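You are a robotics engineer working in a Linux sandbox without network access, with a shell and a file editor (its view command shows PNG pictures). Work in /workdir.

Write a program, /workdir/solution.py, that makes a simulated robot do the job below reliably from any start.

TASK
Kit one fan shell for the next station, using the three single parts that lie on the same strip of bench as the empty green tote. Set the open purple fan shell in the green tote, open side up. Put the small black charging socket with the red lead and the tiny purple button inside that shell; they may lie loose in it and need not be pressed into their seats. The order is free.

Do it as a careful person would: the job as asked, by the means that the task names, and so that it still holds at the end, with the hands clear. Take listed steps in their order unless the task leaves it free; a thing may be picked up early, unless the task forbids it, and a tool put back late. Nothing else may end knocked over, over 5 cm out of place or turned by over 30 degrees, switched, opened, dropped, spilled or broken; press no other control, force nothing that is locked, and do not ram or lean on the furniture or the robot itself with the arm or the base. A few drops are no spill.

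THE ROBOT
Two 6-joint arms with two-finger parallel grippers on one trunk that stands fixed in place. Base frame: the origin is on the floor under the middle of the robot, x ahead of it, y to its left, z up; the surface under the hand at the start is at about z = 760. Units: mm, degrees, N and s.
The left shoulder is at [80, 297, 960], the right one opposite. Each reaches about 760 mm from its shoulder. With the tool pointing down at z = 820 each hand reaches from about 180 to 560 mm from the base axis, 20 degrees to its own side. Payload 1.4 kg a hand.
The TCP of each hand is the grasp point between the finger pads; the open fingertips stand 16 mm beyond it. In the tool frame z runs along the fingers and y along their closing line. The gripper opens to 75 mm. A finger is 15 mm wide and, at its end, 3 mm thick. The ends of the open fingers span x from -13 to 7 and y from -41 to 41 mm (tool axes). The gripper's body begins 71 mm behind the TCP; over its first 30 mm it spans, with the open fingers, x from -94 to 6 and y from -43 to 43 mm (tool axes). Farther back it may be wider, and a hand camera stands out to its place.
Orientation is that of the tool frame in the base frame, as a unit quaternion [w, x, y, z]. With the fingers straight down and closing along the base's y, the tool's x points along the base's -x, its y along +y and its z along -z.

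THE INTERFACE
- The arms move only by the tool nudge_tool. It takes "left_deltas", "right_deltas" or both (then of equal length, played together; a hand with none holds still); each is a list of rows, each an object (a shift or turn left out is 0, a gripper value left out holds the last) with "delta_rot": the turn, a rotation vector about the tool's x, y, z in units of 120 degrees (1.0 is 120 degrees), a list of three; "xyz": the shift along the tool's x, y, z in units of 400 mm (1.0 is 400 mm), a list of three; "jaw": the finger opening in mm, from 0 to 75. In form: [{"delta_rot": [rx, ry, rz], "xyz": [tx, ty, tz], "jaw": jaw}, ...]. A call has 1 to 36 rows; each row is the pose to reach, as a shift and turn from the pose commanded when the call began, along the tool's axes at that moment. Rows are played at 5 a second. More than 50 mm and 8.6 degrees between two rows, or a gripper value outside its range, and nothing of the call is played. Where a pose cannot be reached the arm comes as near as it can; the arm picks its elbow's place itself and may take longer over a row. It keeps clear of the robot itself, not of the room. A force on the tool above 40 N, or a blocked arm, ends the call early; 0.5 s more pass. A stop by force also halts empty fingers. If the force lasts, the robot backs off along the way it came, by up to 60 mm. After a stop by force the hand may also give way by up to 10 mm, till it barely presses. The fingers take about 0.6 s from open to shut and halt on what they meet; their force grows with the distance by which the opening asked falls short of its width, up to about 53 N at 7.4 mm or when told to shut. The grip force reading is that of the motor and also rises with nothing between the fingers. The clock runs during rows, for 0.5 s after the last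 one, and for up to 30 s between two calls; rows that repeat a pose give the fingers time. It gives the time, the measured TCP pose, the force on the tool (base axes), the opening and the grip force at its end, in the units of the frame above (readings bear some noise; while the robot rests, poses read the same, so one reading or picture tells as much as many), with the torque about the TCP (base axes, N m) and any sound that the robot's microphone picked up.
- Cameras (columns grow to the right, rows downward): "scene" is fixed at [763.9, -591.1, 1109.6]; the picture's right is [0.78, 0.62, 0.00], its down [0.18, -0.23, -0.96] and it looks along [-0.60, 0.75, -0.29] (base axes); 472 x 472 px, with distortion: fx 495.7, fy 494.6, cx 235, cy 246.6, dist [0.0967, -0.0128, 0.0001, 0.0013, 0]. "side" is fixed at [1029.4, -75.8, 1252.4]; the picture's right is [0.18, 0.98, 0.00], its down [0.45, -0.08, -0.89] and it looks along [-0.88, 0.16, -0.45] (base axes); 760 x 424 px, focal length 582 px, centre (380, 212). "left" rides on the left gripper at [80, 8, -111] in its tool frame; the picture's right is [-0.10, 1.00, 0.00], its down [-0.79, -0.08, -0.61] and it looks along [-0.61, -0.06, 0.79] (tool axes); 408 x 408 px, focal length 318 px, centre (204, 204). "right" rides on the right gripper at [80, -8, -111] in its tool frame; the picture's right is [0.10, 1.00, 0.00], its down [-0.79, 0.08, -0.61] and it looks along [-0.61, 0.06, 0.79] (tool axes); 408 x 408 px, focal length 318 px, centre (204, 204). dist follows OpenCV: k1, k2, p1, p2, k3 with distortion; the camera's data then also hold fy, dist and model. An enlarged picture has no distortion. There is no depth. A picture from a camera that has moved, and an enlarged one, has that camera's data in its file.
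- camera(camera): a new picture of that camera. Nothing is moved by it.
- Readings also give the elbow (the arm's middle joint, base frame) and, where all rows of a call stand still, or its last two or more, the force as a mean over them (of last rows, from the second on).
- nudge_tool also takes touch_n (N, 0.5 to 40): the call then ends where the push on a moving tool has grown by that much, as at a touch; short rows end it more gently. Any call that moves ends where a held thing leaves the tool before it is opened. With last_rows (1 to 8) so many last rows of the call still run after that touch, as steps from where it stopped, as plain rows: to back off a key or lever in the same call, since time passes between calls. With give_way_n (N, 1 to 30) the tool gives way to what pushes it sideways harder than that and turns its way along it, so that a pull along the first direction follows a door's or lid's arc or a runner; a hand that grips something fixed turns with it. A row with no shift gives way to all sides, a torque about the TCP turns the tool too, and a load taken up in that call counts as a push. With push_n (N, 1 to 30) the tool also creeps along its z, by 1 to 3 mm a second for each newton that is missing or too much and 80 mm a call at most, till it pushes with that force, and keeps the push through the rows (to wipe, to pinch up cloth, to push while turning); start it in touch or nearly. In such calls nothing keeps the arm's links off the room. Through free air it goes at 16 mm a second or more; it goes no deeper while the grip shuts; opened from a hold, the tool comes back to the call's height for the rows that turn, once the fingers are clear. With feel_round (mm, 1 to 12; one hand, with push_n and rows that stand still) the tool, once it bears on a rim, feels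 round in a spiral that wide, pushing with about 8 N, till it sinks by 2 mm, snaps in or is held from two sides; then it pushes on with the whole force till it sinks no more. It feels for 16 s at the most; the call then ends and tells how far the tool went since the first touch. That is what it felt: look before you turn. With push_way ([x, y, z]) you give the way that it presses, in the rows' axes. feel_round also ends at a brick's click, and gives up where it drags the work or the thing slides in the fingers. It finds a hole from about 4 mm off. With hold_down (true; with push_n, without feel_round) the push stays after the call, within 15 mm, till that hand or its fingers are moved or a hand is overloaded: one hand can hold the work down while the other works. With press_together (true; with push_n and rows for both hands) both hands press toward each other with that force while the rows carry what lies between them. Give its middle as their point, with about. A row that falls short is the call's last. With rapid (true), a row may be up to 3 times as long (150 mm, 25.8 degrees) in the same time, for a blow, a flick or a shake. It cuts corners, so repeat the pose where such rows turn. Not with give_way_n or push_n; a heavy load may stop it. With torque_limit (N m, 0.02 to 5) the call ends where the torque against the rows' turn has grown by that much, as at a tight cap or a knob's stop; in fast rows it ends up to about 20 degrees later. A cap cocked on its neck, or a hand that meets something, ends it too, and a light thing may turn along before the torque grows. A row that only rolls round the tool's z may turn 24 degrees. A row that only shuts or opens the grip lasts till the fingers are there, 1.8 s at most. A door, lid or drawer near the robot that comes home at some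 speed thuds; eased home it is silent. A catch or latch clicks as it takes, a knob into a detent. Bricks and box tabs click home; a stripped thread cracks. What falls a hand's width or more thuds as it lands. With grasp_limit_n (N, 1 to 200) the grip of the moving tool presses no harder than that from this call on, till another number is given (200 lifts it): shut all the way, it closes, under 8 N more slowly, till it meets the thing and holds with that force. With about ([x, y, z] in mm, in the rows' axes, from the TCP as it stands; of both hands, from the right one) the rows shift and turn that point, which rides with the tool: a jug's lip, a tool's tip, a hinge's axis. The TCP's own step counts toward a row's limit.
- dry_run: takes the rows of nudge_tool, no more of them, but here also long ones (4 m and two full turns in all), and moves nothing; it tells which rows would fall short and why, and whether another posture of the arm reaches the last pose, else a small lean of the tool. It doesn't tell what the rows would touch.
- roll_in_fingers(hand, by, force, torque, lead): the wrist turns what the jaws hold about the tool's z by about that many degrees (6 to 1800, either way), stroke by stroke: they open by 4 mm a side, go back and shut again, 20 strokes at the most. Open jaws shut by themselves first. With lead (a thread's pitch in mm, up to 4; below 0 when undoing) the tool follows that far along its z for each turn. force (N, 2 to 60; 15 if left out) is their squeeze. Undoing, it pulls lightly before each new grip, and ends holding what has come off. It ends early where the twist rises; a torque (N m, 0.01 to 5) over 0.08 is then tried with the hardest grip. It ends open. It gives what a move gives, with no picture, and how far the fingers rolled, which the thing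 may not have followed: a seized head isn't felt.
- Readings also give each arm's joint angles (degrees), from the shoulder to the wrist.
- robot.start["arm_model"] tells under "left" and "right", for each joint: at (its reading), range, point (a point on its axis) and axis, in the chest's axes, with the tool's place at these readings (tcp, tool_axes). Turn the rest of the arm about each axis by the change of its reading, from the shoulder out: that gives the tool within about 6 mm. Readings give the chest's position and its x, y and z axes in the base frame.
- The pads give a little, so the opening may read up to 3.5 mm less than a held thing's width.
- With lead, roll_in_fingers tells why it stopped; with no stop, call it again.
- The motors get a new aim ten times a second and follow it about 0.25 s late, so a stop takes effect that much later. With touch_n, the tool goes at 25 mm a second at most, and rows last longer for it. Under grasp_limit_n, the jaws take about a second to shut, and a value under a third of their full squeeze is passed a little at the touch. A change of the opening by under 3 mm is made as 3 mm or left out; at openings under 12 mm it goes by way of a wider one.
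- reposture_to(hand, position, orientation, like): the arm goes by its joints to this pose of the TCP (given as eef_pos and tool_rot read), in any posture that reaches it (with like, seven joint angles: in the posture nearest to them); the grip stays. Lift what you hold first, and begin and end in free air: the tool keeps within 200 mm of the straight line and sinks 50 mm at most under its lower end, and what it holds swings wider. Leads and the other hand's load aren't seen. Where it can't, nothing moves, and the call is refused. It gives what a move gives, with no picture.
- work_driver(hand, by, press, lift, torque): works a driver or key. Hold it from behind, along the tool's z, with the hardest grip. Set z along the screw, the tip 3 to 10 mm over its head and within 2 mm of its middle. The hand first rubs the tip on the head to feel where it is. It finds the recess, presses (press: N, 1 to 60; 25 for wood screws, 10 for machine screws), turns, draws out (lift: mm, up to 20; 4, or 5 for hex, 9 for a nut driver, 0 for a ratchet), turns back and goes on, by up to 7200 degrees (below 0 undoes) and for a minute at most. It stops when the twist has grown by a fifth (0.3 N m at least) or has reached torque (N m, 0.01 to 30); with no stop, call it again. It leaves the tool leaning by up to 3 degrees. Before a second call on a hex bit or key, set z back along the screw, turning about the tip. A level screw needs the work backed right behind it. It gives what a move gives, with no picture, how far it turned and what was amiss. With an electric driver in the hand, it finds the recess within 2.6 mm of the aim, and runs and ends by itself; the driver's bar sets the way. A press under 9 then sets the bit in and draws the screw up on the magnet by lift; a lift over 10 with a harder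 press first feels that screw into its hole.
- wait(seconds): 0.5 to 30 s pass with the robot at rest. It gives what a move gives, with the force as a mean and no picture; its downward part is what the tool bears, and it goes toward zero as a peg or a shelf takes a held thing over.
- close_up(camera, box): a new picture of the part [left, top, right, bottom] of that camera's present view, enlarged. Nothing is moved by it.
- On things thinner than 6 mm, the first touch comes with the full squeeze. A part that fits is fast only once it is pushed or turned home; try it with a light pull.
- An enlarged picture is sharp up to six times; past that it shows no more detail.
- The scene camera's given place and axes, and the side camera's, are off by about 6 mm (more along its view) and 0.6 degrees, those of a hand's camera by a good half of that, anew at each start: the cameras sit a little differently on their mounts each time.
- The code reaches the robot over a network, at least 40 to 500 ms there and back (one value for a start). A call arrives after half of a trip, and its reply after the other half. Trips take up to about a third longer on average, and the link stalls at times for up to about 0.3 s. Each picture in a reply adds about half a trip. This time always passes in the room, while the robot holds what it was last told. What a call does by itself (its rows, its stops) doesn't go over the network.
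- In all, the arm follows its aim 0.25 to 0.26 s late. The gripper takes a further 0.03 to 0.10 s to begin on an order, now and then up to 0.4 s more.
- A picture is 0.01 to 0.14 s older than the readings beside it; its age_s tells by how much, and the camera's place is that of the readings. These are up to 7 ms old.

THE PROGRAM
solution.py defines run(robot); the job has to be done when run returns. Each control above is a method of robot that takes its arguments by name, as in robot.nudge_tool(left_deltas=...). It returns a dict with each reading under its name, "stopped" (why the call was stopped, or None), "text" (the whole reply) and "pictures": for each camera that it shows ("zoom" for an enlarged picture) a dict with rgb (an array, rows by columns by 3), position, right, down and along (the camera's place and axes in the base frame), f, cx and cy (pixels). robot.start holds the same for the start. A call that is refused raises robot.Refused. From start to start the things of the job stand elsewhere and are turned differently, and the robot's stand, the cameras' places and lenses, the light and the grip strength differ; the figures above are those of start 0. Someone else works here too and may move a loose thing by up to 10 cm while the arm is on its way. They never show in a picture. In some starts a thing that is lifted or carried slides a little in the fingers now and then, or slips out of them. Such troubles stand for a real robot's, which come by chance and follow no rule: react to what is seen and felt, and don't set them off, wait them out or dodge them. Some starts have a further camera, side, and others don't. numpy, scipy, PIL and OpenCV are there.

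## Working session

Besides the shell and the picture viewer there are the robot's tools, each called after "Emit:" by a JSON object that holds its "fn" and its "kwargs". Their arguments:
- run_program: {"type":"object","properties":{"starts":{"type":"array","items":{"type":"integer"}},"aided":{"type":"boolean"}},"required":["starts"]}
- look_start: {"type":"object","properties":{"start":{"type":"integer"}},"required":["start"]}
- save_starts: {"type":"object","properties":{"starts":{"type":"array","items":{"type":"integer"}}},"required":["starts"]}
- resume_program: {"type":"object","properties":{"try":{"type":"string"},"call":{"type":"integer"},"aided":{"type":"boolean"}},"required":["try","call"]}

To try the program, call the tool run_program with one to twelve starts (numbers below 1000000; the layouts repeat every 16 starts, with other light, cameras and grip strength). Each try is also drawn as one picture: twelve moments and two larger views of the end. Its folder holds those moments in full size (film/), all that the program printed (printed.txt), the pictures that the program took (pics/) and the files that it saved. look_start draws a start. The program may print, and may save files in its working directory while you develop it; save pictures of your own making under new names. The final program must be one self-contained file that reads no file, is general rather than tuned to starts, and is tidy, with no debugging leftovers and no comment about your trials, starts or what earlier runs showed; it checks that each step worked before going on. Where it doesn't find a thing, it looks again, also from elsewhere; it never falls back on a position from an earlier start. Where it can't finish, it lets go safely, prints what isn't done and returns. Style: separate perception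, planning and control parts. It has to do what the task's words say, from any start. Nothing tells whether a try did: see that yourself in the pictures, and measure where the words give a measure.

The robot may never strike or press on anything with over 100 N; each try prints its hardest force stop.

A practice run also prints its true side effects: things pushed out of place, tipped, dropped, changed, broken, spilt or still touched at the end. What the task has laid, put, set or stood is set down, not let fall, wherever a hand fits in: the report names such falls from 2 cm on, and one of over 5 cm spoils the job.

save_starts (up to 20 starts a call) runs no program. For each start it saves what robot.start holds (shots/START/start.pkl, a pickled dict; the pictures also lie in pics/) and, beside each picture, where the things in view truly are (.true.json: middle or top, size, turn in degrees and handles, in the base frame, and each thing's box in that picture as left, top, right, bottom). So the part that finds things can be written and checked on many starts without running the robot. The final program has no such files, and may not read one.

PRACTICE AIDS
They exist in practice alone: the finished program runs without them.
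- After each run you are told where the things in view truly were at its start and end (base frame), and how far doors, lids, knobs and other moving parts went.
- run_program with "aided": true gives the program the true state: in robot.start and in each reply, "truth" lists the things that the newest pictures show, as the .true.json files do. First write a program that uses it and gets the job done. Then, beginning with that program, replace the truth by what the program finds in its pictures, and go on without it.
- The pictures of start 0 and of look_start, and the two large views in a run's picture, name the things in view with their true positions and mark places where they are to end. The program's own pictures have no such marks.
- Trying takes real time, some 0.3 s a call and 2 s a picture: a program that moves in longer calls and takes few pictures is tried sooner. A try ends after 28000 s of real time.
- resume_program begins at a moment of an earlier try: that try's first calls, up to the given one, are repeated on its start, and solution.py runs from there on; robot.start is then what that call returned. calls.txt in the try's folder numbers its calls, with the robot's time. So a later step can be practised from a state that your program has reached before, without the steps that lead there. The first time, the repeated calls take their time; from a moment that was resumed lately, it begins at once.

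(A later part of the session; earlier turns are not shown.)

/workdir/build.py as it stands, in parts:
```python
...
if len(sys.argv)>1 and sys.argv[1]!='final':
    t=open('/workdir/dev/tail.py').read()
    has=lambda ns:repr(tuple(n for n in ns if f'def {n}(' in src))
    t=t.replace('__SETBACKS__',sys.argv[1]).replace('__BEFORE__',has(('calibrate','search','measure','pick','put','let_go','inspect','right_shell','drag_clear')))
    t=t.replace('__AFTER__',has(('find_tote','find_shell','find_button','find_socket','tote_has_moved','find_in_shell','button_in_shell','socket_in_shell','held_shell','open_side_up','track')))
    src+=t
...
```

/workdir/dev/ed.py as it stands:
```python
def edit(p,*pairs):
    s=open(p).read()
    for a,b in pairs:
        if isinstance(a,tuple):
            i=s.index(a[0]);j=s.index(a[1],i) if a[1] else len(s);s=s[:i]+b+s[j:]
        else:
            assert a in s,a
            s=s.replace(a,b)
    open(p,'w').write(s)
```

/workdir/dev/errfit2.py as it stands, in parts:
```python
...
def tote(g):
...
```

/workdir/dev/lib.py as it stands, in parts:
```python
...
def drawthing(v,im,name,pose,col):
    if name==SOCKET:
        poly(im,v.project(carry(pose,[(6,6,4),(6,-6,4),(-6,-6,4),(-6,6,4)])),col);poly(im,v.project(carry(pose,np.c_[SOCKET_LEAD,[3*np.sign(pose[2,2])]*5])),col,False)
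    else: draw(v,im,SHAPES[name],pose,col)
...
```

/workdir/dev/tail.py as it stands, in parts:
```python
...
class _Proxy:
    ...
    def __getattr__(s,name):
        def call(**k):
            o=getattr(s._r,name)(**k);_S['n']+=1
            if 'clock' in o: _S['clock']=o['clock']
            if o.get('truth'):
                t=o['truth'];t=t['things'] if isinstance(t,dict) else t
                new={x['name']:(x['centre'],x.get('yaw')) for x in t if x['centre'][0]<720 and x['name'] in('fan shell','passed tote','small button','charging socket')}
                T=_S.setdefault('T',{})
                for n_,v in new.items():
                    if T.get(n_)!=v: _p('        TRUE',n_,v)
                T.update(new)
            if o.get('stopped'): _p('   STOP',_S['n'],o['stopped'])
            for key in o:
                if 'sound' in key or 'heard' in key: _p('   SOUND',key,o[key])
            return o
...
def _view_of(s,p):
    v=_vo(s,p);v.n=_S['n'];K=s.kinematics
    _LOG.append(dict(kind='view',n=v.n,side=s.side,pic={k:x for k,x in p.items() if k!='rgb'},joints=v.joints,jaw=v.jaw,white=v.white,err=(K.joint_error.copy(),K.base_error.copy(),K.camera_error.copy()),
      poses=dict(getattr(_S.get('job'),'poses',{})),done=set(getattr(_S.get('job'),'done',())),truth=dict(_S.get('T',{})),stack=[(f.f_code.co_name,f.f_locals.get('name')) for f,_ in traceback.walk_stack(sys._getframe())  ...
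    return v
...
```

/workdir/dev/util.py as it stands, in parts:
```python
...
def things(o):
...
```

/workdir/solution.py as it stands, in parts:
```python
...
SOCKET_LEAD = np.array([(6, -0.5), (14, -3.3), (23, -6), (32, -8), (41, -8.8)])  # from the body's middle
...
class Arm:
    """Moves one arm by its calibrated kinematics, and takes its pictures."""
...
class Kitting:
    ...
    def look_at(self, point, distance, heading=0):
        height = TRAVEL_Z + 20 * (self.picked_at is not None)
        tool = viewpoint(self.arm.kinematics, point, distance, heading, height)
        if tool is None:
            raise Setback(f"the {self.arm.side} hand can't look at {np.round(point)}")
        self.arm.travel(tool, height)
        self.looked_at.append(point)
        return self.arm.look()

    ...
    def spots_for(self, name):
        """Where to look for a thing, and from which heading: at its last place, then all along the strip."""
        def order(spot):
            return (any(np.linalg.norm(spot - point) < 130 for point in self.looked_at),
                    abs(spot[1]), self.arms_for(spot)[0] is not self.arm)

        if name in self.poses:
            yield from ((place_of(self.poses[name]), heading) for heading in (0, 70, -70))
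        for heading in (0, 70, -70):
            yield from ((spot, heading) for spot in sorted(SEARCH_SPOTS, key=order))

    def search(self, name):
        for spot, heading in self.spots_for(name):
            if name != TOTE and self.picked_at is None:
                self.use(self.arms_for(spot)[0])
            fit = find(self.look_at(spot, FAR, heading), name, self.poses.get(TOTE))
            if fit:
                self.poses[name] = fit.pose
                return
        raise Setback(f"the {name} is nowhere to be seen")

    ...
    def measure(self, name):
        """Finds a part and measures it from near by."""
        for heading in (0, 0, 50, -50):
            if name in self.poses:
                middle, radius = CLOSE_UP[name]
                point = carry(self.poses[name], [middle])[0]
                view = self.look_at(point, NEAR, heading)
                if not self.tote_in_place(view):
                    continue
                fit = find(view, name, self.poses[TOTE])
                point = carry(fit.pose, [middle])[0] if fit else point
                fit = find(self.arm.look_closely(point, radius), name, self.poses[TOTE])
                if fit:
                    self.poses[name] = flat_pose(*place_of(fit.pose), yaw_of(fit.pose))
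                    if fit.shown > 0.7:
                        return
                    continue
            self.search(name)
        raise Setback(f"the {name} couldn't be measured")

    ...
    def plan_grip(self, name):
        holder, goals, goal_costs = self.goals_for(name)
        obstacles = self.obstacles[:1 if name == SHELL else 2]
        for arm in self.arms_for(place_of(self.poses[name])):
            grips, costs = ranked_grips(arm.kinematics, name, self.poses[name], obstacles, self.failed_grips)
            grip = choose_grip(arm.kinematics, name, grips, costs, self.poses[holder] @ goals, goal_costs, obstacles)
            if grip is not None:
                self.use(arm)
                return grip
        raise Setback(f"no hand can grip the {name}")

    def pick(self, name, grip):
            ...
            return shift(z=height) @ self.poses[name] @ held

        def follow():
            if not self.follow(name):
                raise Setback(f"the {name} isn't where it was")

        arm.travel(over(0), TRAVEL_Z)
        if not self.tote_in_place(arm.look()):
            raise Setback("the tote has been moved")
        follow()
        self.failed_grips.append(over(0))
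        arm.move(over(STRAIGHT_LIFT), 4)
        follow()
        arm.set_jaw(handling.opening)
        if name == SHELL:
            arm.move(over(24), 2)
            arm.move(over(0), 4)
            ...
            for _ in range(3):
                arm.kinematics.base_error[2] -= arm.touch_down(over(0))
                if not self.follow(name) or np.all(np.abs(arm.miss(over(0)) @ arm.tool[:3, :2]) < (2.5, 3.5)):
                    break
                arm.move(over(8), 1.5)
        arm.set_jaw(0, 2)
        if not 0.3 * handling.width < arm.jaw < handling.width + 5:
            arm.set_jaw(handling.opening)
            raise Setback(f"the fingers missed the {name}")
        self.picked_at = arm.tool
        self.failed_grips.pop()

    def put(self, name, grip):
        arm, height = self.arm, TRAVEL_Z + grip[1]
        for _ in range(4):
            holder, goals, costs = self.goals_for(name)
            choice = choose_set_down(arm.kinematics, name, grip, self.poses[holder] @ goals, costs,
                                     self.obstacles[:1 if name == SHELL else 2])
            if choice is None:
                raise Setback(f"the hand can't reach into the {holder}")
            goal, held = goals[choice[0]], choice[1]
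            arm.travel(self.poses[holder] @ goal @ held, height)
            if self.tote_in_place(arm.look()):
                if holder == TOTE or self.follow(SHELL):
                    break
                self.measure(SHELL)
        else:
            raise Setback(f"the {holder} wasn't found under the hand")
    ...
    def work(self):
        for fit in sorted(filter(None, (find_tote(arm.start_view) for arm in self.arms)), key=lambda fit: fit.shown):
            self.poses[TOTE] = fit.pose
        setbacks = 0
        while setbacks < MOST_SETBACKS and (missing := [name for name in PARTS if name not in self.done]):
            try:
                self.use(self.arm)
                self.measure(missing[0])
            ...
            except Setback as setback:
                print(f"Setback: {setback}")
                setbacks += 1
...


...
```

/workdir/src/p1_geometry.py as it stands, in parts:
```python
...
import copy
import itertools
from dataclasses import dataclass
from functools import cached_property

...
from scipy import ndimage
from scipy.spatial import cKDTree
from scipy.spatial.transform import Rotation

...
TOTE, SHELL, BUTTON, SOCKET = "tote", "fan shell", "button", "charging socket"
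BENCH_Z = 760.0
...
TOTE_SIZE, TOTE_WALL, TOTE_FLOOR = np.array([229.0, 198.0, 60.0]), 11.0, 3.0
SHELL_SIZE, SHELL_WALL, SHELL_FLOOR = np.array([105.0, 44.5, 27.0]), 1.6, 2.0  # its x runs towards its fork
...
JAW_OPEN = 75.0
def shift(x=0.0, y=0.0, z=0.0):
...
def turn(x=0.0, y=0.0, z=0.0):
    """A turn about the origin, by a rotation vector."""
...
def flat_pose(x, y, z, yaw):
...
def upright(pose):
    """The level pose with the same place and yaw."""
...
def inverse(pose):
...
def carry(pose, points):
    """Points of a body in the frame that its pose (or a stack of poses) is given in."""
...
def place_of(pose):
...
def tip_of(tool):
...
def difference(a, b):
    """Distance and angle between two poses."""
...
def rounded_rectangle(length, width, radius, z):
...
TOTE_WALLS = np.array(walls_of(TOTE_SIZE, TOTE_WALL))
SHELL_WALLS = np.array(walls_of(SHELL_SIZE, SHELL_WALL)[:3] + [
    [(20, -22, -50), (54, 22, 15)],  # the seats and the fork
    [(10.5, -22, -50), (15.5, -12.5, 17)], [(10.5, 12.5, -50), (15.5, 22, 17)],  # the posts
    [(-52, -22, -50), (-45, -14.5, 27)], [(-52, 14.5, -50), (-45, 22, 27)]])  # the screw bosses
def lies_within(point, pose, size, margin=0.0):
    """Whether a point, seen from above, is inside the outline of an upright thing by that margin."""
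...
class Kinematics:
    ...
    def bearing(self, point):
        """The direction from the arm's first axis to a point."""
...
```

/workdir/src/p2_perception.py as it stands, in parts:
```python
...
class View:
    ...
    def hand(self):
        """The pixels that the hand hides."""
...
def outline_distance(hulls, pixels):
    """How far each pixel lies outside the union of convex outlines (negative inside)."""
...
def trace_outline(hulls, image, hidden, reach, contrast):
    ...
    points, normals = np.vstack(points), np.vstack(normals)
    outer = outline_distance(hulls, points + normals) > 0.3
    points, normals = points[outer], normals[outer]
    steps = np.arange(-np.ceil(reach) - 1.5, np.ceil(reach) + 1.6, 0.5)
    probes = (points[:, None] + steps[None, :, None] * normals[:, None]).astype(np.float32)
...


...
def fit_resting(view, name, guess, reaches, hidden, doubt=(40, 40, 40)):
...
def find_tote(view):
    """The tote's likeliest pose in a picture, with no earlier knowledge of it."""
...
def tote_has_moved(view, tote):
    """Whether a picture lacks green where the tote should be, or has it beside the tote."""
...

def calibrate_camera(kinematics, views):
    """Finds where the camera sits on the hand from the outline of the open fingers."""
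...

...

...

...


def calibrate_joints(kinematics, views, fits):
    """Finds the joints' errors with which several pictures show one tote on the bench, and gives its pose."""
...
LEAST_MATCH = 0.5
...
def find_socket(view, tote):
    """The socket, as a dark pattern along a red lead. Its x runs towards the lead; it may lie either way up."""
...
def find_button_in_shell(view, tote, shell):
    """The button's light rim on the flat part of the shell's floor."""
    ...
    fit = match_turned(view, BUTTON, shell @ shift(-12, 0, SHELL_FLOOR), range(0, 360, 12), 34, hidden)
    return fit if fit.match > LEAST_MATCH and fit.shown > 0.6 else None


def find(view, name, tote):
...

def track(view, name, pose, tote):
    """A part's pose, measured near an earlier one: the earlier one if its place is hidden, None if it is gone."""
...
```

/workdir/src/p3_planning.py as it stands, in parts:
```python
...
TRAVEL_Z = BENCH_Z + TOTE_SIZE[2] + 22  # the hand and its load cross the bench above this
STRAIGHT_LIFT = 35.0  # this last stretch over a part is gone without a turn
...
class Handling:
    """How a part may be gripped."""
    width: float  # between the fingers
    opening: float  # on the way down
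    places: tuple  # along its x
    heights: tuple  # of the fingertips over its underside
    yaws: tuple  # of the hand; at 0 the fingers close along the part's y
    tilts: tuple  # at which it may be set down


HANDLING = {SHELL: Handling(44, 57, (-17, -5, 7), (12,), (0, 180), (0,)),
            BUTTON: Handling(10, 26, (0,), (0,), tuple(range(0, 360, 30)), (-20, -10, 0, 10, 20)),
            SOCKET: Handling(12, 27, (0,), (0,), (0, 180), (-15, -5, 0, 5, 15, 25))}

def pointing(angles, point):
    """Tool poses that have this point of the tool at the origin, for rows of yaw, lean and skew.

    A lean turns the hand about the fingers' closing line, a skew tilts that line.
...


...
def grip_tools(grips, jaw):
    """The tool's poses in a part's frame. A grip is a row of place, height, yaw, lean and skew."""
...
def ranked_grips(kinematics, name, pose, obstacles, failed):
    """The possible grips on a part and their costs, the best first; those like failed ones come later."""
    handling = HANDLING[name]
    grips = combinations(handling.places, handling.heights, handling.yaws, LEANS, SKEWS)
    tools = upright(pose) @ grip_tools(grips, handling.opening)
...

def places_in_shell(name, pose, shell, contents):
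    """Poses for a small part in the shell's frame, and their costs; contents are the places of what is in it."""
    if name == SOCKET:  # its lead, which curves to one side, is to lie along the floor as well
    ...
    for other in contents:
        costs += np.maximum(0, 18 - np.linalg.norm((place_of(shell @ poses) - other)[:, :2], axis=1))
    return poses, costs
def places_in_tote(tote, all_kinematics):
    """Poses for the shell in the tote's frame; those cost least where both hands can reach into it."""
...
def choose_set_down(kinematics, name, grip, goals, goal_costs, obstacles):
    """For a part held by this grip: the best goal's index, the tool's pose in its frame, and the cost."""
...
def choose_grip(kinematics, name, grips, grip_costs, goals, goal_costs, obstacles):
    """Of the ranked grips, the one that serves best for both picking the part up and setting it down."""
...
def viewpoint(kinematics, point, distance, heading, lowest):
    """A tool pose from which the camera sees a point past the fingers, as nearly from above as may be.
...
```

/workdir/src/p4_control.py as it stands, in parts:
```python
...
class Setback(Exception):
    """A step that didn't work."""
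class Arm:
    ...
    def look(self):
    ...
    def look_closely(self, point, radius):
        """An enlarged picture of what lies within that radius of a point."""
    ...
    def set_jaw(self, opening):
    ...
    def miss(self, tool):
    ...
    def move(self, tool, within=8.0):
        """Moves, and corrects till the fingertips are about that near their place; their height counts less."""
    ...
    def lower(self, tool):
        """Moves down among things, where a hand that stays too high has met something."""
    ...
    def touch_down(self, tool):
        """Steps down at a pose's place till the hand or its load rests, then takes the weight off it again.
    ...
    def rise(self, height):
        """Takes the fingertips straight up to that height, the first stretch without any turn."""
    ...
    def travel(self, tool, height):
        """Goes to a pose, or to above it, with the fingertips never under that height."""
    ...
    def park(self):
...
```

```bash
cd /workdir && cat > src/p5_job.py <<'EOF'
# ======================================================================================================
# The job
# ======================================================================================================

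HOLDERS = {SHELL: TOTE, BUTTON: SHELL, SOCKET: SHELL}  # what each part goes into
FAR, NEAR = 330.0, 235.0  # the camera's distance for searching and for measuring
CLOSE_UPS = {SHELL: ((0, 0, 14), 75), BUTTON: ((0, 0, 3), 30), SOCKET: ((20, 0, 3), 48)}  # middle and radius
CALIBRATION_VIEWS = [(0, 0, 100), (-80, -60, 0), (0, 0, -100), (80, -60, 0)]  # heading; aim beyond, beside the tote
SEARCH_SPOTS = [np.array([430.0, y, BENCH_Z]) for y in (0, 210, -210, 420, -420)]
MOST_SETBACKS = 14


class Kitting:
    """The steps of the job, and what is known about the things."""

    def __init__(self, robot):
        self.arms = [Arm(robot, side) for side in ("left", "right")]
        self.arm = min(self.arms, key=lambda arm: abs(arm.tool[1, 3]))
        self.poses = {}  # where each thing was seen last
        self.searched = []
        self.failed_grips = []
        self.load = None  # the part in the hand, and the tool's pose where it was gripped
        self.handled = set()
        self.kitted = {}  # the parts in their places, each with its pose in its holder's frame
        self.inspected = True
        for fit in sorted(filter(None, (find_tote(arm.start_view) for arm in self.arms)), key=lambda fit: fit.shown):
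            self.poses[TOTE] = fit.pose

    @property
    def missing(self):
        return [name for name in HOLDERS if name not in self.kitted]

    @property
    def travel_height(self):
        return TRAVEL_Z + (HANDLING[self.load[0]].height if self.load else 0)

    def arms_for(self, point):
        return sorted(self.arms,
                      key=lambda arm: np.linalg.norm(point - arm.kinematics.points[0]) - 40 * (arm is self.arm))

    def use(self, arm):
        self.arms[1 - self.arms.index(arm)].park()
        self.arm = arm
        if not arm.calibrated:
            self.calibrate()

    # ---- finding things

    def look_at(self, point, distance, heading):
        tool = viewpoint(self.arm.kinematics, point, distance, heading, self.travel_height)
        if tool is None:
            raise Setback(f"the {self.arm.side} hand can't look at {np.round(point)}")
        self.arm.travel(tool, self.travel_height)
        return self.arm.look()

    def middle_of(self, name):
        return carry(self.poses[name], [CLOSE_UPS[name][0]])[0]

    def close_up(self, name):
        return self.arm.look_closely(self.middle_of(name), CLOSE_UPS[name][1])

    def spot(self, name, view):
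        """Notes a thing's pose if the picture shows it, and gives the fit."""
        fit = find(view, name, self.poses.get(TOTE))
        if fit:
            self.poses[name] = fit.pose
        return fit

    def spot_new_parts(self, view):
        for name in HOLDERS:
            if name not in self.poses:
                self.spot(name, view)

    def calibrate(self):
        """Calibrates the arm on pictures of the tote."""
        self.search(TOTE)
        kinematics, middle = self.arm.kinematics, place_of(self.poses[TOTE])
        aim = flat_pose(*middle, kinematics.bearing(middle))
        views = [self.look_at(place_of(aim @ shift(x, y)), FAR + 20, heading) for heading, x, y in CALIBRATION_VIEWS]
        fits = {view: fit for view in views if (fit := find_tote(view))}
        if len(fits) < 3:
            raise Setback("too few pictures show the tote")
        calibrate_camera(kinematics, views)
        self.poses[TOTE] = calibrate_joints(kinematics, list(fits), list(fits.values()))
        if any(track_tote(view, self.poses[TOTE]) is None for view in fits):
            raise Setback("the tote didn't stand still for its pictures")
        self.arm.calibrated = True
        for view in fits:
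            self.spot_new_parts(view)

    def lookouts(self, name):
        """Where to look for a thing, and from which heading: at its last place, then all along the strip."""
        def order(spot):
            return (any(np.linalg.norm(spot - earlier) < 130 for earlier in self.searched),
                    abs(spot[1]), self.arms_for(spot)[0] is not self.arm)

        last_place = [place_of(self.poses[name])] if name in self.poses else []
        for spots in (last_place, sorted(SEARCH_SPOTS, key=order)):
            yield from itertools.product((0, 70, -70), spots)

    def search(self, name):
        for heading, spot in self.lookouts(name):
            if name != TOTE and not self.load:
                self.use(self.arms_for(spot)[0])
            if viewpoint(self.arm.kinematics, spot, FAR, heading, self.travel_height) is None:
                continue
            view = self.look_at(spot, FAR, heading)
            self.searched.append(spot)
            found = self.spot(name, view)
            if self.arm.calibrated:
                self.spot_new_parts(view)
            if found:
                return
        raise Setback(f"the {name} is nowhere to be seen")

    def follow_tote(self, view):
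        """Measures the tote again. If it has been moved, it is sought anew and the step at hand ends."""
        old = self.poses[TOTE]
        pose = track_tote(view, old)
        if pose is not None:
            self.poses[TOTE] = pose
            return
        for _ in range(2):  # the second look is aimed at its new place
            self.search(TOTE)
        new = min((self.poses[TOTE] @ turn(z=flip) for flip in (0, 180)), key=lambda pose: difference(pose, old)[1])
        if np.all(np.less(difference(new, old), (15, 6))):
            self.arm.travel(view.tool, self.travel_height)
            return
        if SHELL in self.kitted:
            self.poses[SHELL] = new @ inverse(old) @ self.poses[SHELL]
        raise Setback("the tote has been moved")

    def follow(self, name):
        """Measures a part again in a close-up. If it has been moved, the step at hand ends."""
        pose = track(self.close_up(name), name, self.poses[name], self.poses[TOTE])
        if pose is None:
            raise Setback(f"the {name} isn't where it was")
        self.poses[name] = pose

    def examine(self, name, heading):
        """Looks at a part from near by. Gives the whole picture, a close-up and the part's fit in that."""
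        view = self.look_at(self.middle_of(name), NEAR, heading)
        self.follow_tote(view)
        self.spot(name, view)
        close_up = self.close_up(name)
        return view, close_up, self.spot(name, close_up)

    def measure(self, name):
        """Measures a part from where it shows best, and seeks it if it isn't there."""
        fits = []
        for heading in (0, 0, 50, -50):
            fit = self.examine(name, heading)[2]
            fits = fits + [fit] if fit else []
            if not fit:
                self.search(name)
            elif fit.shown > 0.85:
                break
        if not fits:
            raise Setback(f"the {name} couldn't be measured")
        self.poses[name] = max(fits, key=lambda fit: fit.shown).pose

    def inspect(self):
        """Looks into the tote and brings the list of kitted parts up to date.

        A small part that was let go inside the shell counts as kitted unless a picture shows it outside.
        """
        seen = {}
        for heading in (0, 60, -60):
            view, close_up, shell = self.examine(SHELL, heading)
            if shell and lies_open_in(shell, self.poses[TOTE]):
                seen[SHELL] = inverse(self.poses[TOTE]) @ shell.pose
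                for name in self.handled - seen.keys():
                    fit = find_in_or_near(view, close_up, name, self.poses[TOTE], shell.pose)
                    if fit:
                        self.poses[name], seen[name] = fit.pose, inverse(shell.pose) @ fit.pose
            if seen.keys() >= self.kitted.keys():
                break
        self.kitted = {name: pose for name, pose in (self.kitted | seen).items() if SHELL in seen and (
            name == SHELL or lies_within(place_of(pose), np.eye(4), SHELL_SIZE))}
        self.inspected = True

    # ---- moving a part

    def obstacles_for(self, name):
        return [(self.poses[TOTE], TOTE_WALLS), (self.poses[SHELL], SHELL_WALLS)][:1 if name == SHELL else 2]

    def goals_for(self, name):
        """A part's possible poses in its holder's frame, and their costs."""
        if name == SHELL:
            return places_in_tote(self.poses[TOTE], [arm.kinematics for arm in self.arms])
        return places_in_shell(name, self.poses[name], [pose for other, pose in self.kitted.items() if other != SHELL])

    def plan_grip(self, name):
        """The nearest arm that can move a part to its place, and its grip."""
        (goals, goal_costs), obstacles = self.goals_for(name), self.obstacles_for(name)
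        goals = self.poses[HOLDERS[name]] @ goals
        for arm in self.arms_for(place_of(self.poses[name])):
            grips, costs = ranked_grips(arm.kinematics, name, self.poses[name], obstacles, self.failed_grips)
            grip = choose_grip(arm.kinematics, name, grips, costs, goals, goal_costs, obstacles)
            if grip is not None:
                return arm, grip
        raise Setback(f"no hand can grip the {name}")

    def prepare(self, name):
        """Measures a part with the arm that is to move it, and gives the grip."""
        if name not in self.poses:
            self.search(name)
        arm = self.arms_for(place_of(self.poses[name]))[0]
        for _ in range(3):
            self.use(arm)
            self.measure(name)
            arm, grip = self.plan_grip(name)
            if arm is self.arm:
                return grip
        raise Setback(f"the arm that can grip the {name} doesn't see it")

    def holds(self, name):
        return 0.35 * HANDLING[name].width < self.arm.jaw < HANDLING[name].width + 5

    def pick(self, name, grip):
        arm, handling = self.arm, HANDLING[name]
        held = grip_tools(grip, handling.opening)[0]

        def over(height):
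            return shift(z=height) @ upright(self.poses[name]) @ held

        arm.travel(over(0), TRAVEL_Z)
        self.follow_tote(arm.look())
        self.failed_grips.append(over(0))
        self.follow(name)
        arm.move(over(STRAIGHT_LIFT), 4)
        self.follow(name)
        arm.set_jaw(handling.opening)
        if name == SHELL:
            arm.move(over(24), 2)
            arm.lower(over(0))
            self.follow(name)
        else:
            for height in (13, 8, 8):
                arm.move(over(height), 2)
                arm.kinematics.base_error[2] -= arm.touch_down(over(0))
                self.follow(name)
                if np.all(np.abs(arm.miss(over(0)) @ arm.tool[:3, :2]) < (2.5, 3.5)):
                    break
        self.load = name, arm.tool
        arm.set_jaw(0)
        if not self.holds(name):
            self.release(handling.opening)
            raise Setback(f"the fingers missed the {name}")
        self.handled.add(name)
        self.inspected = SHELL not in self.kitted

    def put(self, name, grip):
        arm, holder = self.arm, HOLDERS[name]
        goals, costs = self.goals_for(name)
        choice = choose_set_down(arm.kinematics, name, grip, self.poses[holder] @ goals, costs, self.obstacles_for(name))
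        if choice is None:
            raise Setback(f"the hand can't reach into the {holder}")
        goal, held = goals[choice[0]], choice[1]

        def over(height):
            return shift(z=height) @ self.poses[holder] @ goal @ held

        arm.travel(over(0), self.travel_height)
        self.follow_tote(arm.look())
        if holder == SHELL:
            self.follow(SHELL)
        arm.move(over(STRAIGHT_LIFT + 4), 4)
        if holder == SHELL:
            self.follow(SHELL)
            arm.move(over(STRAIGHT_LIFT - 2), 1.5)
        arm.lower(over(10))
        if arm.touch_down(over(0)) > 12:
            raise Setback(f"the {name} didn't get down to the {holder}'s floor")
        if not self.holds(name):
            raise Setback(f"the {name} has left the fingers")
        self.poses[name], self.kitted[name], self.inspected = self.poses[holder] @ goal, goal, False
        self.release(arm.jaw + HANDLING[name].release)

    def release(self, opening):
        self.arm.set_jaw(opening)
        self.load = None

    def still_loaded(self):
        """Whether the hand still holds its part. One that has slipped out is expected under the hand."""
        if self.load:
            name = self.load[0]
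            self.arm.set_jaw(0)
            if self.arm.jaw < 1.5:
                self.poses[name], self.load = shift(*tip_of(self.arm.tool)[:2], BENCH_Z), None
        return bool(self.load)

    def free_hand(self):
        """Sets what the hand still holds down where it was gripped, then takes the hand up and opens it."""
        arm = self.arm
        if self.still_loaded():
            name, gripped_at = self.load
            if difference(arm.tool, gripped_at)[0] > 10:
                arm.travel(gripped_at, self.travel_height)
            arm.touch_down(gripped_at)
            self.release(arm.jaw + HANDLING[name].release)
        arm.rise(TRAVEL_Z)
        if arm.jaw < JAW_OPEN - 2:
            arm.set_jaw(JAW_OPEN)

    def transfer(self, name):
        """Takes a part to its place. While it stays in the hand, a set-down that fails is tried again."""
        grip = self.prepare(name)
        self.pick(name, grip)
        for attempt in range(3):
            try:
                if attempt and name != SHELL:
                    self.measure(SHELL)
                self.put(name, grip)
                return
            except Setback as setback:
                if attempt == 2 or not self.still_loaded():
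                    raise
                print(f"Setback: {setback}")

    # ---- the whole

    def settle(self):
        """Frees the hand and checks the kit, if anything has been done to it."""
        self.free_hand()
        self.use(self.arm)
        if not self.inspected:
            self.inspect()

    def work(self):
        """Kits the shell first. After three setbacks with one small part, the other has its turn."""
        setbacks = Counter()
        while setbacks.total() < MOST_SETBACKS:
            name = None
            try:
                self.settle()
                if not self.missing:
                    return
                name = min(self.missing, key=lambda part: -1 if part == SHELL else setbacks[part] // 3)
                self.transfer(name)
                self.settle()
                if name in self.missing:
                    raise Setback(f"the {name} doesn't lie as it should in the {HOLDERS[name]}")
            except Setback as setback:
                print(f"Setback: {setback}")
                setbacks[name] += 1

    def withdraw(self):
        for _ in range(3):
            try:
                self.free_hand()
                self.arm.park()
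                return
            except Setback as setback:
                print(f"Setback: {setback}")


def run(robot):
    job = Kitting(robot)
    try:
        job.work()
    finally:
        job.withdraw()
        for name in job.missing:
            print(f"Not done: the {name} isn't in the {HOLDERS[name]}.")
        if not job.missing:
            print("The fan shell is kitted." if job.inspected else "Not done: the last check of the kit.")
EOF
python - <<'EOF'
import sys;sys.path.insert(0,'dev')
from ed import edit
edit('src/p1_geometry.py',("from scipy.spatial import cKDTree\n",""),("import itertools\n","import itertools\nfrom collections import Counter\n"))
edit('src/p2_perception.py',
("""    outer = outline_distance(hulls, points + normals) > 0.3
    points, normals = points[outer], normals[outer]
""","""    outer = (outline_distance(hulls, points + normals) > 0.3) & np.all((0 < points) & (points < len(image)), axis=1)
    points, normals = points[outer], normals[outer]
    if not outer.any():
        return points, 0
"""),
('''def calibrate_camera(''','''def track_tote(view, tote):
    """The tote's pose, measured near an earlier one: the earlier one if little of it shows, None if it is gone."""
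    fit = fit_resting(view, TOTE, tote, (12, 4), view.before_tote, (5, 5, 1.5))
    if fit.match > 0.85 and fit.shown > 0.1 and difference(fit.pose, tote)[0] < 15:
        return fit.pose
    return None if tote_has_moved(view, tote) else tote


def calibrate_camera('''),
("""    return fit if fit.match > LEAST_MATCH and fit.shown > 0.6 else None
""","""    return fit if fit.match > 0.58 and fit.shown > 0.6 else None
"""),
('''def track(view, name''','''def lies_open_in(shell, tote):
    """Whether a fit of the shell has it inside the tote, with its open side up."""
    corners = carry(shell.pose, rounded_rectangle(*SHELL_SIZE[:2], 1, 0))
    return shell.match > 0.4 and lies_within(corners, tote, TOTE_SIZE)


def find_in_or_near(view, close_up, name, tote, shell):
    """A small part in a close-up of the shell, or else in the whole picture round it."""
    inside = find_button_in_shell(close_up, tote, shell) if name == BUTTON else find_socket(close_up, tote)
    return inside or find(view, name, tote)


def track(view, name'''))
edit('src/p3_planning.py',
("    heights: tuple  # of the fingertips over its underside\n",""),
("    opening: float  # on the way down\n","    opening: float  # on the way down\n    release: float  # by how much the fingers open to let it go\n    height: float  # of the fingertips over its underside\n"),
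(("HANDLING = {","\n\ndef pointing"),"""HANDLING = {SHELL: Handling(44, 57, 12, 12, (-17, -5, 7), (0, 180), (0,)),
            BUTTON: Handling(10, 26, 6, 0, (0,), tuple(range(0, 360, 30)), (-20, -10, 0, 10, 20)),
            SOCKET: Handling(12, 27, 6, 0, (0,), (0, 180), (-15, -5, 0, 5, 15, 25))}
"""),
("handling.places, handling.heights,","handling.places, [handling.height],"),
('''def places_in_shell(name, pose, shell, contents):
    """Poses for a small part in the shell's frame, and their costs; contents are the places of what is in it."""''',
'''def places_in_shell(name, pose, contents):
    """Poses for a small part in the shell's frame, and their costs; contents are the poses of what is in it."""'''),
("np.linalg.norm((place_of(shell @ poses) - other)[:, :2], axis=1)","np.linalg.norm(place_of(poses - other)[:, :2], axis=1)"))
edit('dev/lib.py',("np.c_[SOCKET_LEAD,[3*np.sign(pose[2,2])]*5]","PATTERNS[SOCKET].strokes[2][2]"))
edit('dev/tail.py',("new={x['name']:(x['centre'],x.get('yaw')) for","new={x['name']:(x['centre'],x.get('yaw'),x.get('size'),*[(k,v) for k,v in x.items() if k not in('name','centre','yaw','size','box','top','boxes')]) for"),
("done=set(getattr(_S.get('job'),'done',()))","done=set(getattr(_S.get('job'),'kitted',()))"))
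edit('build.py',("'let_go',","'free_hand','prepare',"),("'tote_has_moved',","'track_tote','find_button_in_shell',"))
EOF
cat shots/0/pics/*side.true.json | head -c 900; python build.py 6; python --version
```

```text
{"time_s": 0.0, "things": [{"name": "fan shell", "centre": [469.0, 280.0, 774.0], "size": [105.0, 44.0, 27.0], "yaw": 49.0, "tilt": 0, "foot_top_z": [760.0, 787.0], "box": [523, 297, 612, 352]}, {"name": "passed tote", "centre": [347.0, -3.0, 790.0], "size": [220.0, 190.0, 60.0], "yaw": -68.0, "tilt": 0, "foot_top_z": [760.0, 820.0], "box": [241, 221, 446, 365]}, {"name": "charging socket", "centre": [441.0, -196.0, 764.0], "size": [6.0, 12.0, 12.0], "yaw": 130.0, "tilt": 104, "foot_top_z": [760.0, 768.0], "box": [192, 356, 204, 365]}, {"name": "small button", "centre": [334.0, 260.0, 762.0], "size": [11.0, 9.0, 5.0], "yaw": 175.0, "tilt": 0, "foot_top_z": [760.0, 765.0], "box": [510, 275, 517, 281]}, {"name": "marker pen", "centre": [365.0, 450.0, 769.0], "size": [135.0, 20.0, 18.0], "yaw": 90.0, "tilt": 0, "foot_top_z": [760.0, 778.0], "box": [595, 263, 681, 283]}, {"name": "socket lea1588 lines
Python 3.13.15
```

```bash
cd /workdir && python - <<'EOF'
import sys;sys.path.insert(0,'dev')
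from ed import edit
edit('dev/tail.py',("x.get('size'),*[(k,v) for k,v in x.items() if k not in('name','centre','yaw','size','box','top','boxes')])","x.get('tilt'))"))
EOF
python build.py 6; nproc
```

```text
1588 lines
2
```

Emit:
{"fn": "run_program", "kwargs": {"starts": [3,5,8,10], "aided": true}}

```text
start 3: the program ran to its end; ended at 286 s after 173 calls; force stops 0; side effects: none; picture: runs/012_start3/film.png
truly, at the start (base frame, mm): fan shell middle [465.0, 173.0, 774.0], turned -162.0 degrees; passed tote middle [387.0, 14.0, 790.0], turned 180.0 degrees; charging socket middle [491.0, -195.0, 764.0], turned 130.0 degrees; small button middle [342.0, 159.0, 762.0], turned 84.0 degrees; marker pen middle [415.0, 450.0, 769.0], turned 90.0 degrees; socket lead middle [476.0, -167.0, 763.0], turned to -0.0 degrees (shut 0.0, open 105.0); kitchen scale middle [435.0, -350.0, 769.0], turned -90.0 degrees; kitchen scale tare button middle [349.0, -405.0, 779.0], slid to -0.0 (shut 0.0, open 2.0)
truly, at the end (base frame, mm): fan shell middle [408.0, 31.0, 777.0], turned 180.0 degrees; passed tote middle [387.0, 14.0, 790.0], turned 180.0 degrees; charging socket middle [444.0, 33.0, 770.0], turned -174.0 degrees; small button middle [416.0, 28.0, 768.0], turned 87.0 degrees; kitchen scale tare button middle [349.0, -405.0, 779.0], slid to -0.0 (shut 0.0, open 2.0); counting dish middle [370.0, -522.0, 775.0], turned 93.0 degrees; marker pen middle [415.0, 450.0, 769.0], turned 90.0 degrees; kitchen scale middle [435.0, -350.0, 769.0], turned -90.0 degrees; bottom left spares cabinet drawer middle [500.0, -665.0, 783.0], slid to 0.0 (shut 0.0, open 109.0)
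truly, parts that move: socket lead turns from 0 (shut) to 105 (open) degrees: -0 at the start, -0.1 to 5.2 on the way, 5.2 at the end; kitchen scale tare button slides from 0 (shut) to 2 (open) mm: -0 at the start, -0 to -0 on the way, -0 at the end; bottom left spares cabinet drawer slides from 0 (shut) to 109 (open) mm: 0 at the start, 0 to 0 on the way, 0 at the end
Setback: the fan shell isn't where it was
Setback: the button isn't where it was
The fan shell is kitted.

start 5: the program ran to its end; ended at 284 s after 180 calls; force stops 0; side effects: none; picture: runs/012_start5/film.png
truly, at the start (base frame, mm): fan shell middle [418.0, 177.0, 774.0], turned -30.0 degrees; passed tote middle [472.0, -83.0, 790.0], turned -117.0 degrees; charging socket middle [541.0, -246.0, 764.0], turned 130.0 degrees; small button middle [503.0, 205.0, 762.0], turned -151.0 degrees; socket lead middle [526.0, -217.0, 763.0], turned to -0.0 degrees (shut 0.0, open 105.0); kitchen scale middle [485.0, -400.0, 769.0], turned -90.0 degrees; marker pen middle [465.0, 400.0, 769.0], turned 90.0 degrees; kitchen scale tare button middle [399.0, -455.0, 779.0], slid to -0.0 (shut 0.0, open 2.0)
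truly, at the end (base frame, mm): fan shell middle [452.0, -51.0, 777.0], turned 62.0 degrees; passed tote middle [472.0, -83.0, 790.0], turned -117.0 degrees; charging socket middle [452.0, -49.0, 771.0], turned -112.0 degrees; small button middle [446.0, -69.0, 768.0], turned 152.0 degrees; kitchen scale tare button middle [399.0, -455.0, 779.0], slid to -0.0 (shut 0.0, open 2.0); marker pen middle [465.0, 400.0, 769.0], turned 90.0 degrees; counting dish middle [420.0, -572.0, 775.0], turned 93.0 degrees; kitchen scale middle [485.0, -400.0, 769.0], turned -90.0 degrees; socket lead middle [433.0, -75.0, 768.0], turned to 13.8 degrees (shut 0.0, open 105.0); third left spares cabinet drawer middle [550.0, -716.0, 841.0], slid to 0.0 (shut 0.0, open 109.0)
truly, parts that move: socket lead turns from 0 (shut) to 105 (open) degrees: -0 at the start, -7.7 to 13.8 on the way, 13.8 at the end; kitchen scale tare button slides from 0 (shut) to 2 (open) mm: -0 at the start, -0 to -0 on the way, -0 at the end; third left spares cabinet drawer slides from 0 (shut) to 109 (open) mm: 0 at the start, 0 to 0 on the way, 0 at the end
The fan shell is kitted.

start 8: the program ran to its end; ended at 281 s after 181 calls; force stops 0; side effects: none; picture: runs/012_start8/film.png
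truly, at the start (base frame, mm): fan shell middle [491.0, 268.0, 774.0], turned 118.0 degrees; passed tote middle [425.0, -5.0, 790.0], turned 10.0 degrees; charging socket middle [491.0, -145.0, 764.0], turned 130.0 degrees; small button middle [374.0, 285.0, 762.0], turned -128.0 degrees; marker pen middle [415.0, 500.0, 769.0], turned 90.0 degrees; socket lead middle [476.0, -117.0, 763.0], turned to -0.0 degrees (shut 0.0, open 105.0); kitchen scale middle [435.0, -300.0, 769.0], turned -90.0 degrees; kitchen scale tare button middle [349.0, -355.0, 779.0], slid to -0.0 (shut 0.0, open 2.0)
truly, at the end (base frame, mm): fan shell middle [386.0, -11.0, 777.0], turned 100.0 degrees; passed tote middle [425.0, -5.0, 790.0], turned 10.0 degrees; charging socket middle [387.0, -36.0, 771.0], turned 105.0 degrees; small button middle [388.0, -16.0, 768.0], turned -170.0 degrees; kitchen scale tare button middle [349.0, -355.0, 779.0], slid to -0.0 (shut 0.0, open 2.0); counting dish middle [370.0, -472.0, 775.0], turned 93.0 degrees; marker pen middle [415.0, 500.0, 769.0], turned 90.0 degrees; kitchen scale middle [435.0, -300.0, 769.0], turned -90.0 degrees; bottom left spares cabinet drawer middle [500.0, -615.0, 783.0], slid to 0.0 (shut 0.0, open 109.0)
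truly, parts that move: socket lead turns from 0 (shut) to 105 (open) degrees: -0 at the start, -1 to 42.2 on the way, 42.2 at the end; kitchen scale tare button slides from 0 (shut) to 2 (open) mm: -0 at the start, -0 to -0 on the way, -0 at the end; bottom left spares cabinet drawer slides from 0 (shut) to 109 (open) mm: 0 at the start, 0 to 0 on the way, 0 at the end
Setback: the fingers missed the charging socket
The fan shell is kitted.

start 10: the program ran to its end; ended at 250 s after 173 calls; force stops 0; side effects: none; picture: runs/012_start10/film.png
truly, at the start (base frame, mm): fan shell middle [544.0, 314.0, 774.0], turned -125.0 degrees; passed tote middle [395.0, -18.0, 790.0], turned -50.0 degrees; charging socket middle [491.0, -195.0, 764.0], turned 130.0 degrees; small button middle [419.0, 303.0, 762.0], turned -129.0 degrees; marker pen middle [415.0, 450.0, 769.0], turned 90.0 degrees; socket lead middle [476.0, -167.0, 763.0], turned to -0.0 degrees (shut 0.0, open 105.0); kitchen scale middle [435.0, -350.0, 769.0], turned -90.0 degrees
truly, at the end (base frame, mm): fan shell middle [421.0, -49.0, 777.0], turned -141.0 degrees; passed tote middle [395.0, -18.0, 790.0], turned -50.0 degrees; charging socket middle [443.0, -31.0, 770.0], turned -135.0 degrees; small button middle [432.0, -45.0, 768.0], turned -45.0 degrees; kitchen scale tare button middle [349.0, -405.0, 779.0], slid to -0.0 (shut 0.0, open 2.0); counting dish middle [370.0, -522.0, 775.0], turned 93.0 degrees; marker pen middle [415.0, 450.0, 769.0], turned 90.0 degrees; kitchen scale middle [435.0, -350.0, 769.0], turned -90.0 degrees; bottom left spares cabinet drawer middle [500.0, -665.0, 783.0], slid to 0.0 (shut 0.0, open 109.0)
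truly, parts that move: socket lead turns from 0 (shut) to 105 (open) degrees: -0 at the start, -0.1 to 6.9 on the way, 6.9 at the end; third left spares cabinet drawer slides from 0 (shut) to 109 (open) mm: 0 at the start, 0 to 0 on the way, 0 at the end; kitchen scale tare button slides from 0 (shut) to 2 (open) mm: -0 at the start, -0 to -0 on the way, -0 at the end; bottom left spares cabinet drawer slides from 0 (shut) to 109 (open) mm: 0 at the start, 0 to 0 on the way, 0 at the end
The fan shell is kitted.
```

```bash
cd /workdir; for r in 3 8; do grep -n -B9 -A3 SETBACK runs/012_start$r/out.txt | sed 's/  */ /g; s/\(v[0-9]*\) \(.*\)<.*> -> /\1 \2 -> /' | cut -c1-150; done; grep -h -E "calib |END" runs/012*/out.txt
```

```text
55- 55.6 choose_grip -> [-5.0, 12.0, 180.0, 0.0, 0.0]
56- 55.6 >> pick fan shell [-5.0, 12.0, 180.0, 0.0, 0.0]
57- 60.2 g 26 l [465.1 176.6 842. ] miss [-0.6 2.7 -2.1] F [3.5, -1.1, -0.6] w 75.0
58- 60.2 track_tote v27  -> <[385.0, 15.3, 760.0] y180 t0>
59- 60.2 track v28 fan shell <[461.8, 175.5, 760.0] y-162 t0>  -> <[463.3, 173.5, 760.0] y-162 t0>
60- 62.7 TRUE fan shell ([498.0, 238.0, 774.0], -160.0, 0)
61- 62.7 g 29 l [466.6 174.6 807. ] miss [-0.5 0.9 -0.5] F [0.7, 0.1, 1.6] w 75.0
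62- 62.7 find_shell v30  -> Fit(<[493.3, 234.0, 760.0] y-159 t0> m0.62 o0.00 s0.72)
63- 62.7 track v30 fan shell <[463.3, 173.5, 760.0] y-162 t0>  -> None
64: 62.7 !! SETBACK 30 the fan shell isn't where it was
65- 62.7 >> free_hand 
66- 64.9 g 31 l [466.1 175.5 842. ] miss [ 0.4 -0.1 -2.3] F [-0.6, 0.3, -2.2] w 75.0
67- 64.9 >> prepare fan shell
--
147- 139.8 g 80 l [339. 153.7 764.1] miss [ 0.4 -0.5 -1.9] F [2.5, -0.6, -0.7] w 27.0
148- 141.3 g 81 l [339. 153.7 759.2] miss [-0.6 -0.3 -1.1] F [-0.1, 0.5, 1.5] w 27.0
149- 142.8 g 82 l [339. 153.7 755.1] miss [-0.9 -0.2 1.7] F [-2.9, 1.8, 3.8] w 27.0
150- 144.4 g 83 l [339. 153.7 753.7] miss [-0.2 0.7 3. ] F [-3.5, 0.9, 8.5] w 26.7
151- 145.9 g 84 l [338.9 154.5 753.7] miss [-0.4 -0.5 2.9] F [-1.6, 0.5, 8.9] w 26.7
152- 147.0 touch_down left <[339.0, 153.7, 775.0] y-122 t0> -> -2.76
153- 147.0 find_shell v86  -> None
154- 147.0 find_button v86 <[385.8, 16.0, 760.0] y180 t0> None -> None
155- 147.0 track v86 button <[339.8, 155.0, 760.0] y88 t0>  -> None
156: 147.0 !! SETBACK 86 the button isn't where it was
157- 147.0 >> free_hand 
158- 149.1 g 87 l [338.7 154.4 795. ] miss [ 0.3 -0.6 -0.4] F [0.7, 0.3, -2.5] w 27.0
159- 150.8 g 88 l [339. 153.8 842. ] miss [-0.4 0.4 -0.1] F [-0.4, 0.9, -2.4] w 27.0
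224- 203.8 g 129 r [ 497.3 -145.4 763.8] miss [-0.5 0.6 -0.2] F [-1.7, -1.4, 1.0] w 26.9
225- 205.2 g 130 r [ 497.3 -145.4 760.7] miss [-0.1 0.1 -0.2] F [-2.4, -1.5, 1.7] w 26.9
226- 206.7 g 131 r [ 497.3 -145.4 757.5] miss [0.1 0.6 2.8] F [-5.9, -2.7, 2.7] w 26.9
227- 208.1 g 132 r [ 497.5 -144.8 757.2] miss [0.3 0.3 2.8] F [2.8, -0.3, 5.4] w 26.9
228- 209.2 touch_down right <[499.1, -149.0, 777.1] y-49 t16> -> -1.35
229- 209.2 track v134 charging socket <[496.7, -145.0, 760.0] y130 t0>  -> <[495.0, -143.7, 760.0] y129 t0>
230- 211.6 TRUE charging socket ([484.0, -137.0, 764.0], 87.0, 104)
231- 211.6 jaw 135 0 -> 0.0 8.7
232- 212.9 jaw 136 27 -> 26.9 0.0
233: 212.9 !! SETBACK 136 the fingers missed the charging socket
234- 212.9 >> free_hand 
235- 214.5 g 137 r [ 498.1 -145.1 798. ] miss [-0.7 0.5 -2.5] F [0.6, -0.1, -2.3] w 26.9
236- 216.2 g 138 r [ 497.4 -144.6 842. ] miss [-0.4 -0.6 0.4] F [0.6, -0.4, -2.0] w 26.9
 249.9 calib left [ 0.  -0.1  0.2  7.3  1.7 -1.1] [30.9 -6.  -6.5] [-0.3 -1.5  6.3]
 249.9 calib right [-0.   0.2 -0.1  0.3  1.2 -0.7] [1.4 4.1 0.6] [-5.9 -0.9  5.6]
 249.9 END calls 173 real 449 cpu 17
 285.8 calib left [ 0.  -0.3 -0.6  0.7  0.2  4.6] [-1.4  3.1 -4.8] [ 3.5  2.8 -0.2]
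 285.8 calib right [ 0.  -0.1  0.3 -2.6 -0.2  1.6] [-9.6 -1.7  0.8] [ 3.4 -3.9  2.9]
 285.8 END calls 173 real 520 cpu 23
 283.8 calib left [ 0.   0.2  0.9  2.5 -0.9 -0.5] [16.2  2.3  1.5] [ 1.1  3.  -8.3]
 283.8 calib right [-0.   0.1  0.   1.1  0.3 -4. ] [ 4.8  3.9 -2. ] [ 1.7  4.3 -0.3]
 283.8 END calls 180 real 510 cpu 17
 280.4 calib left [ 0.  -0.2  0.5  0.9  0.5 -0.3] [ 6.6 -1.6 -0.5] [-1.6 -0.7 -7.1]
 280.4 calib right [ 0.   0.  -0.   3.8  2.  -5.2] [15.4  9.7 -4.2] [ 0.8  3.1 -2.3]
 280.4 END calls 181 real 508 cpu 19
```

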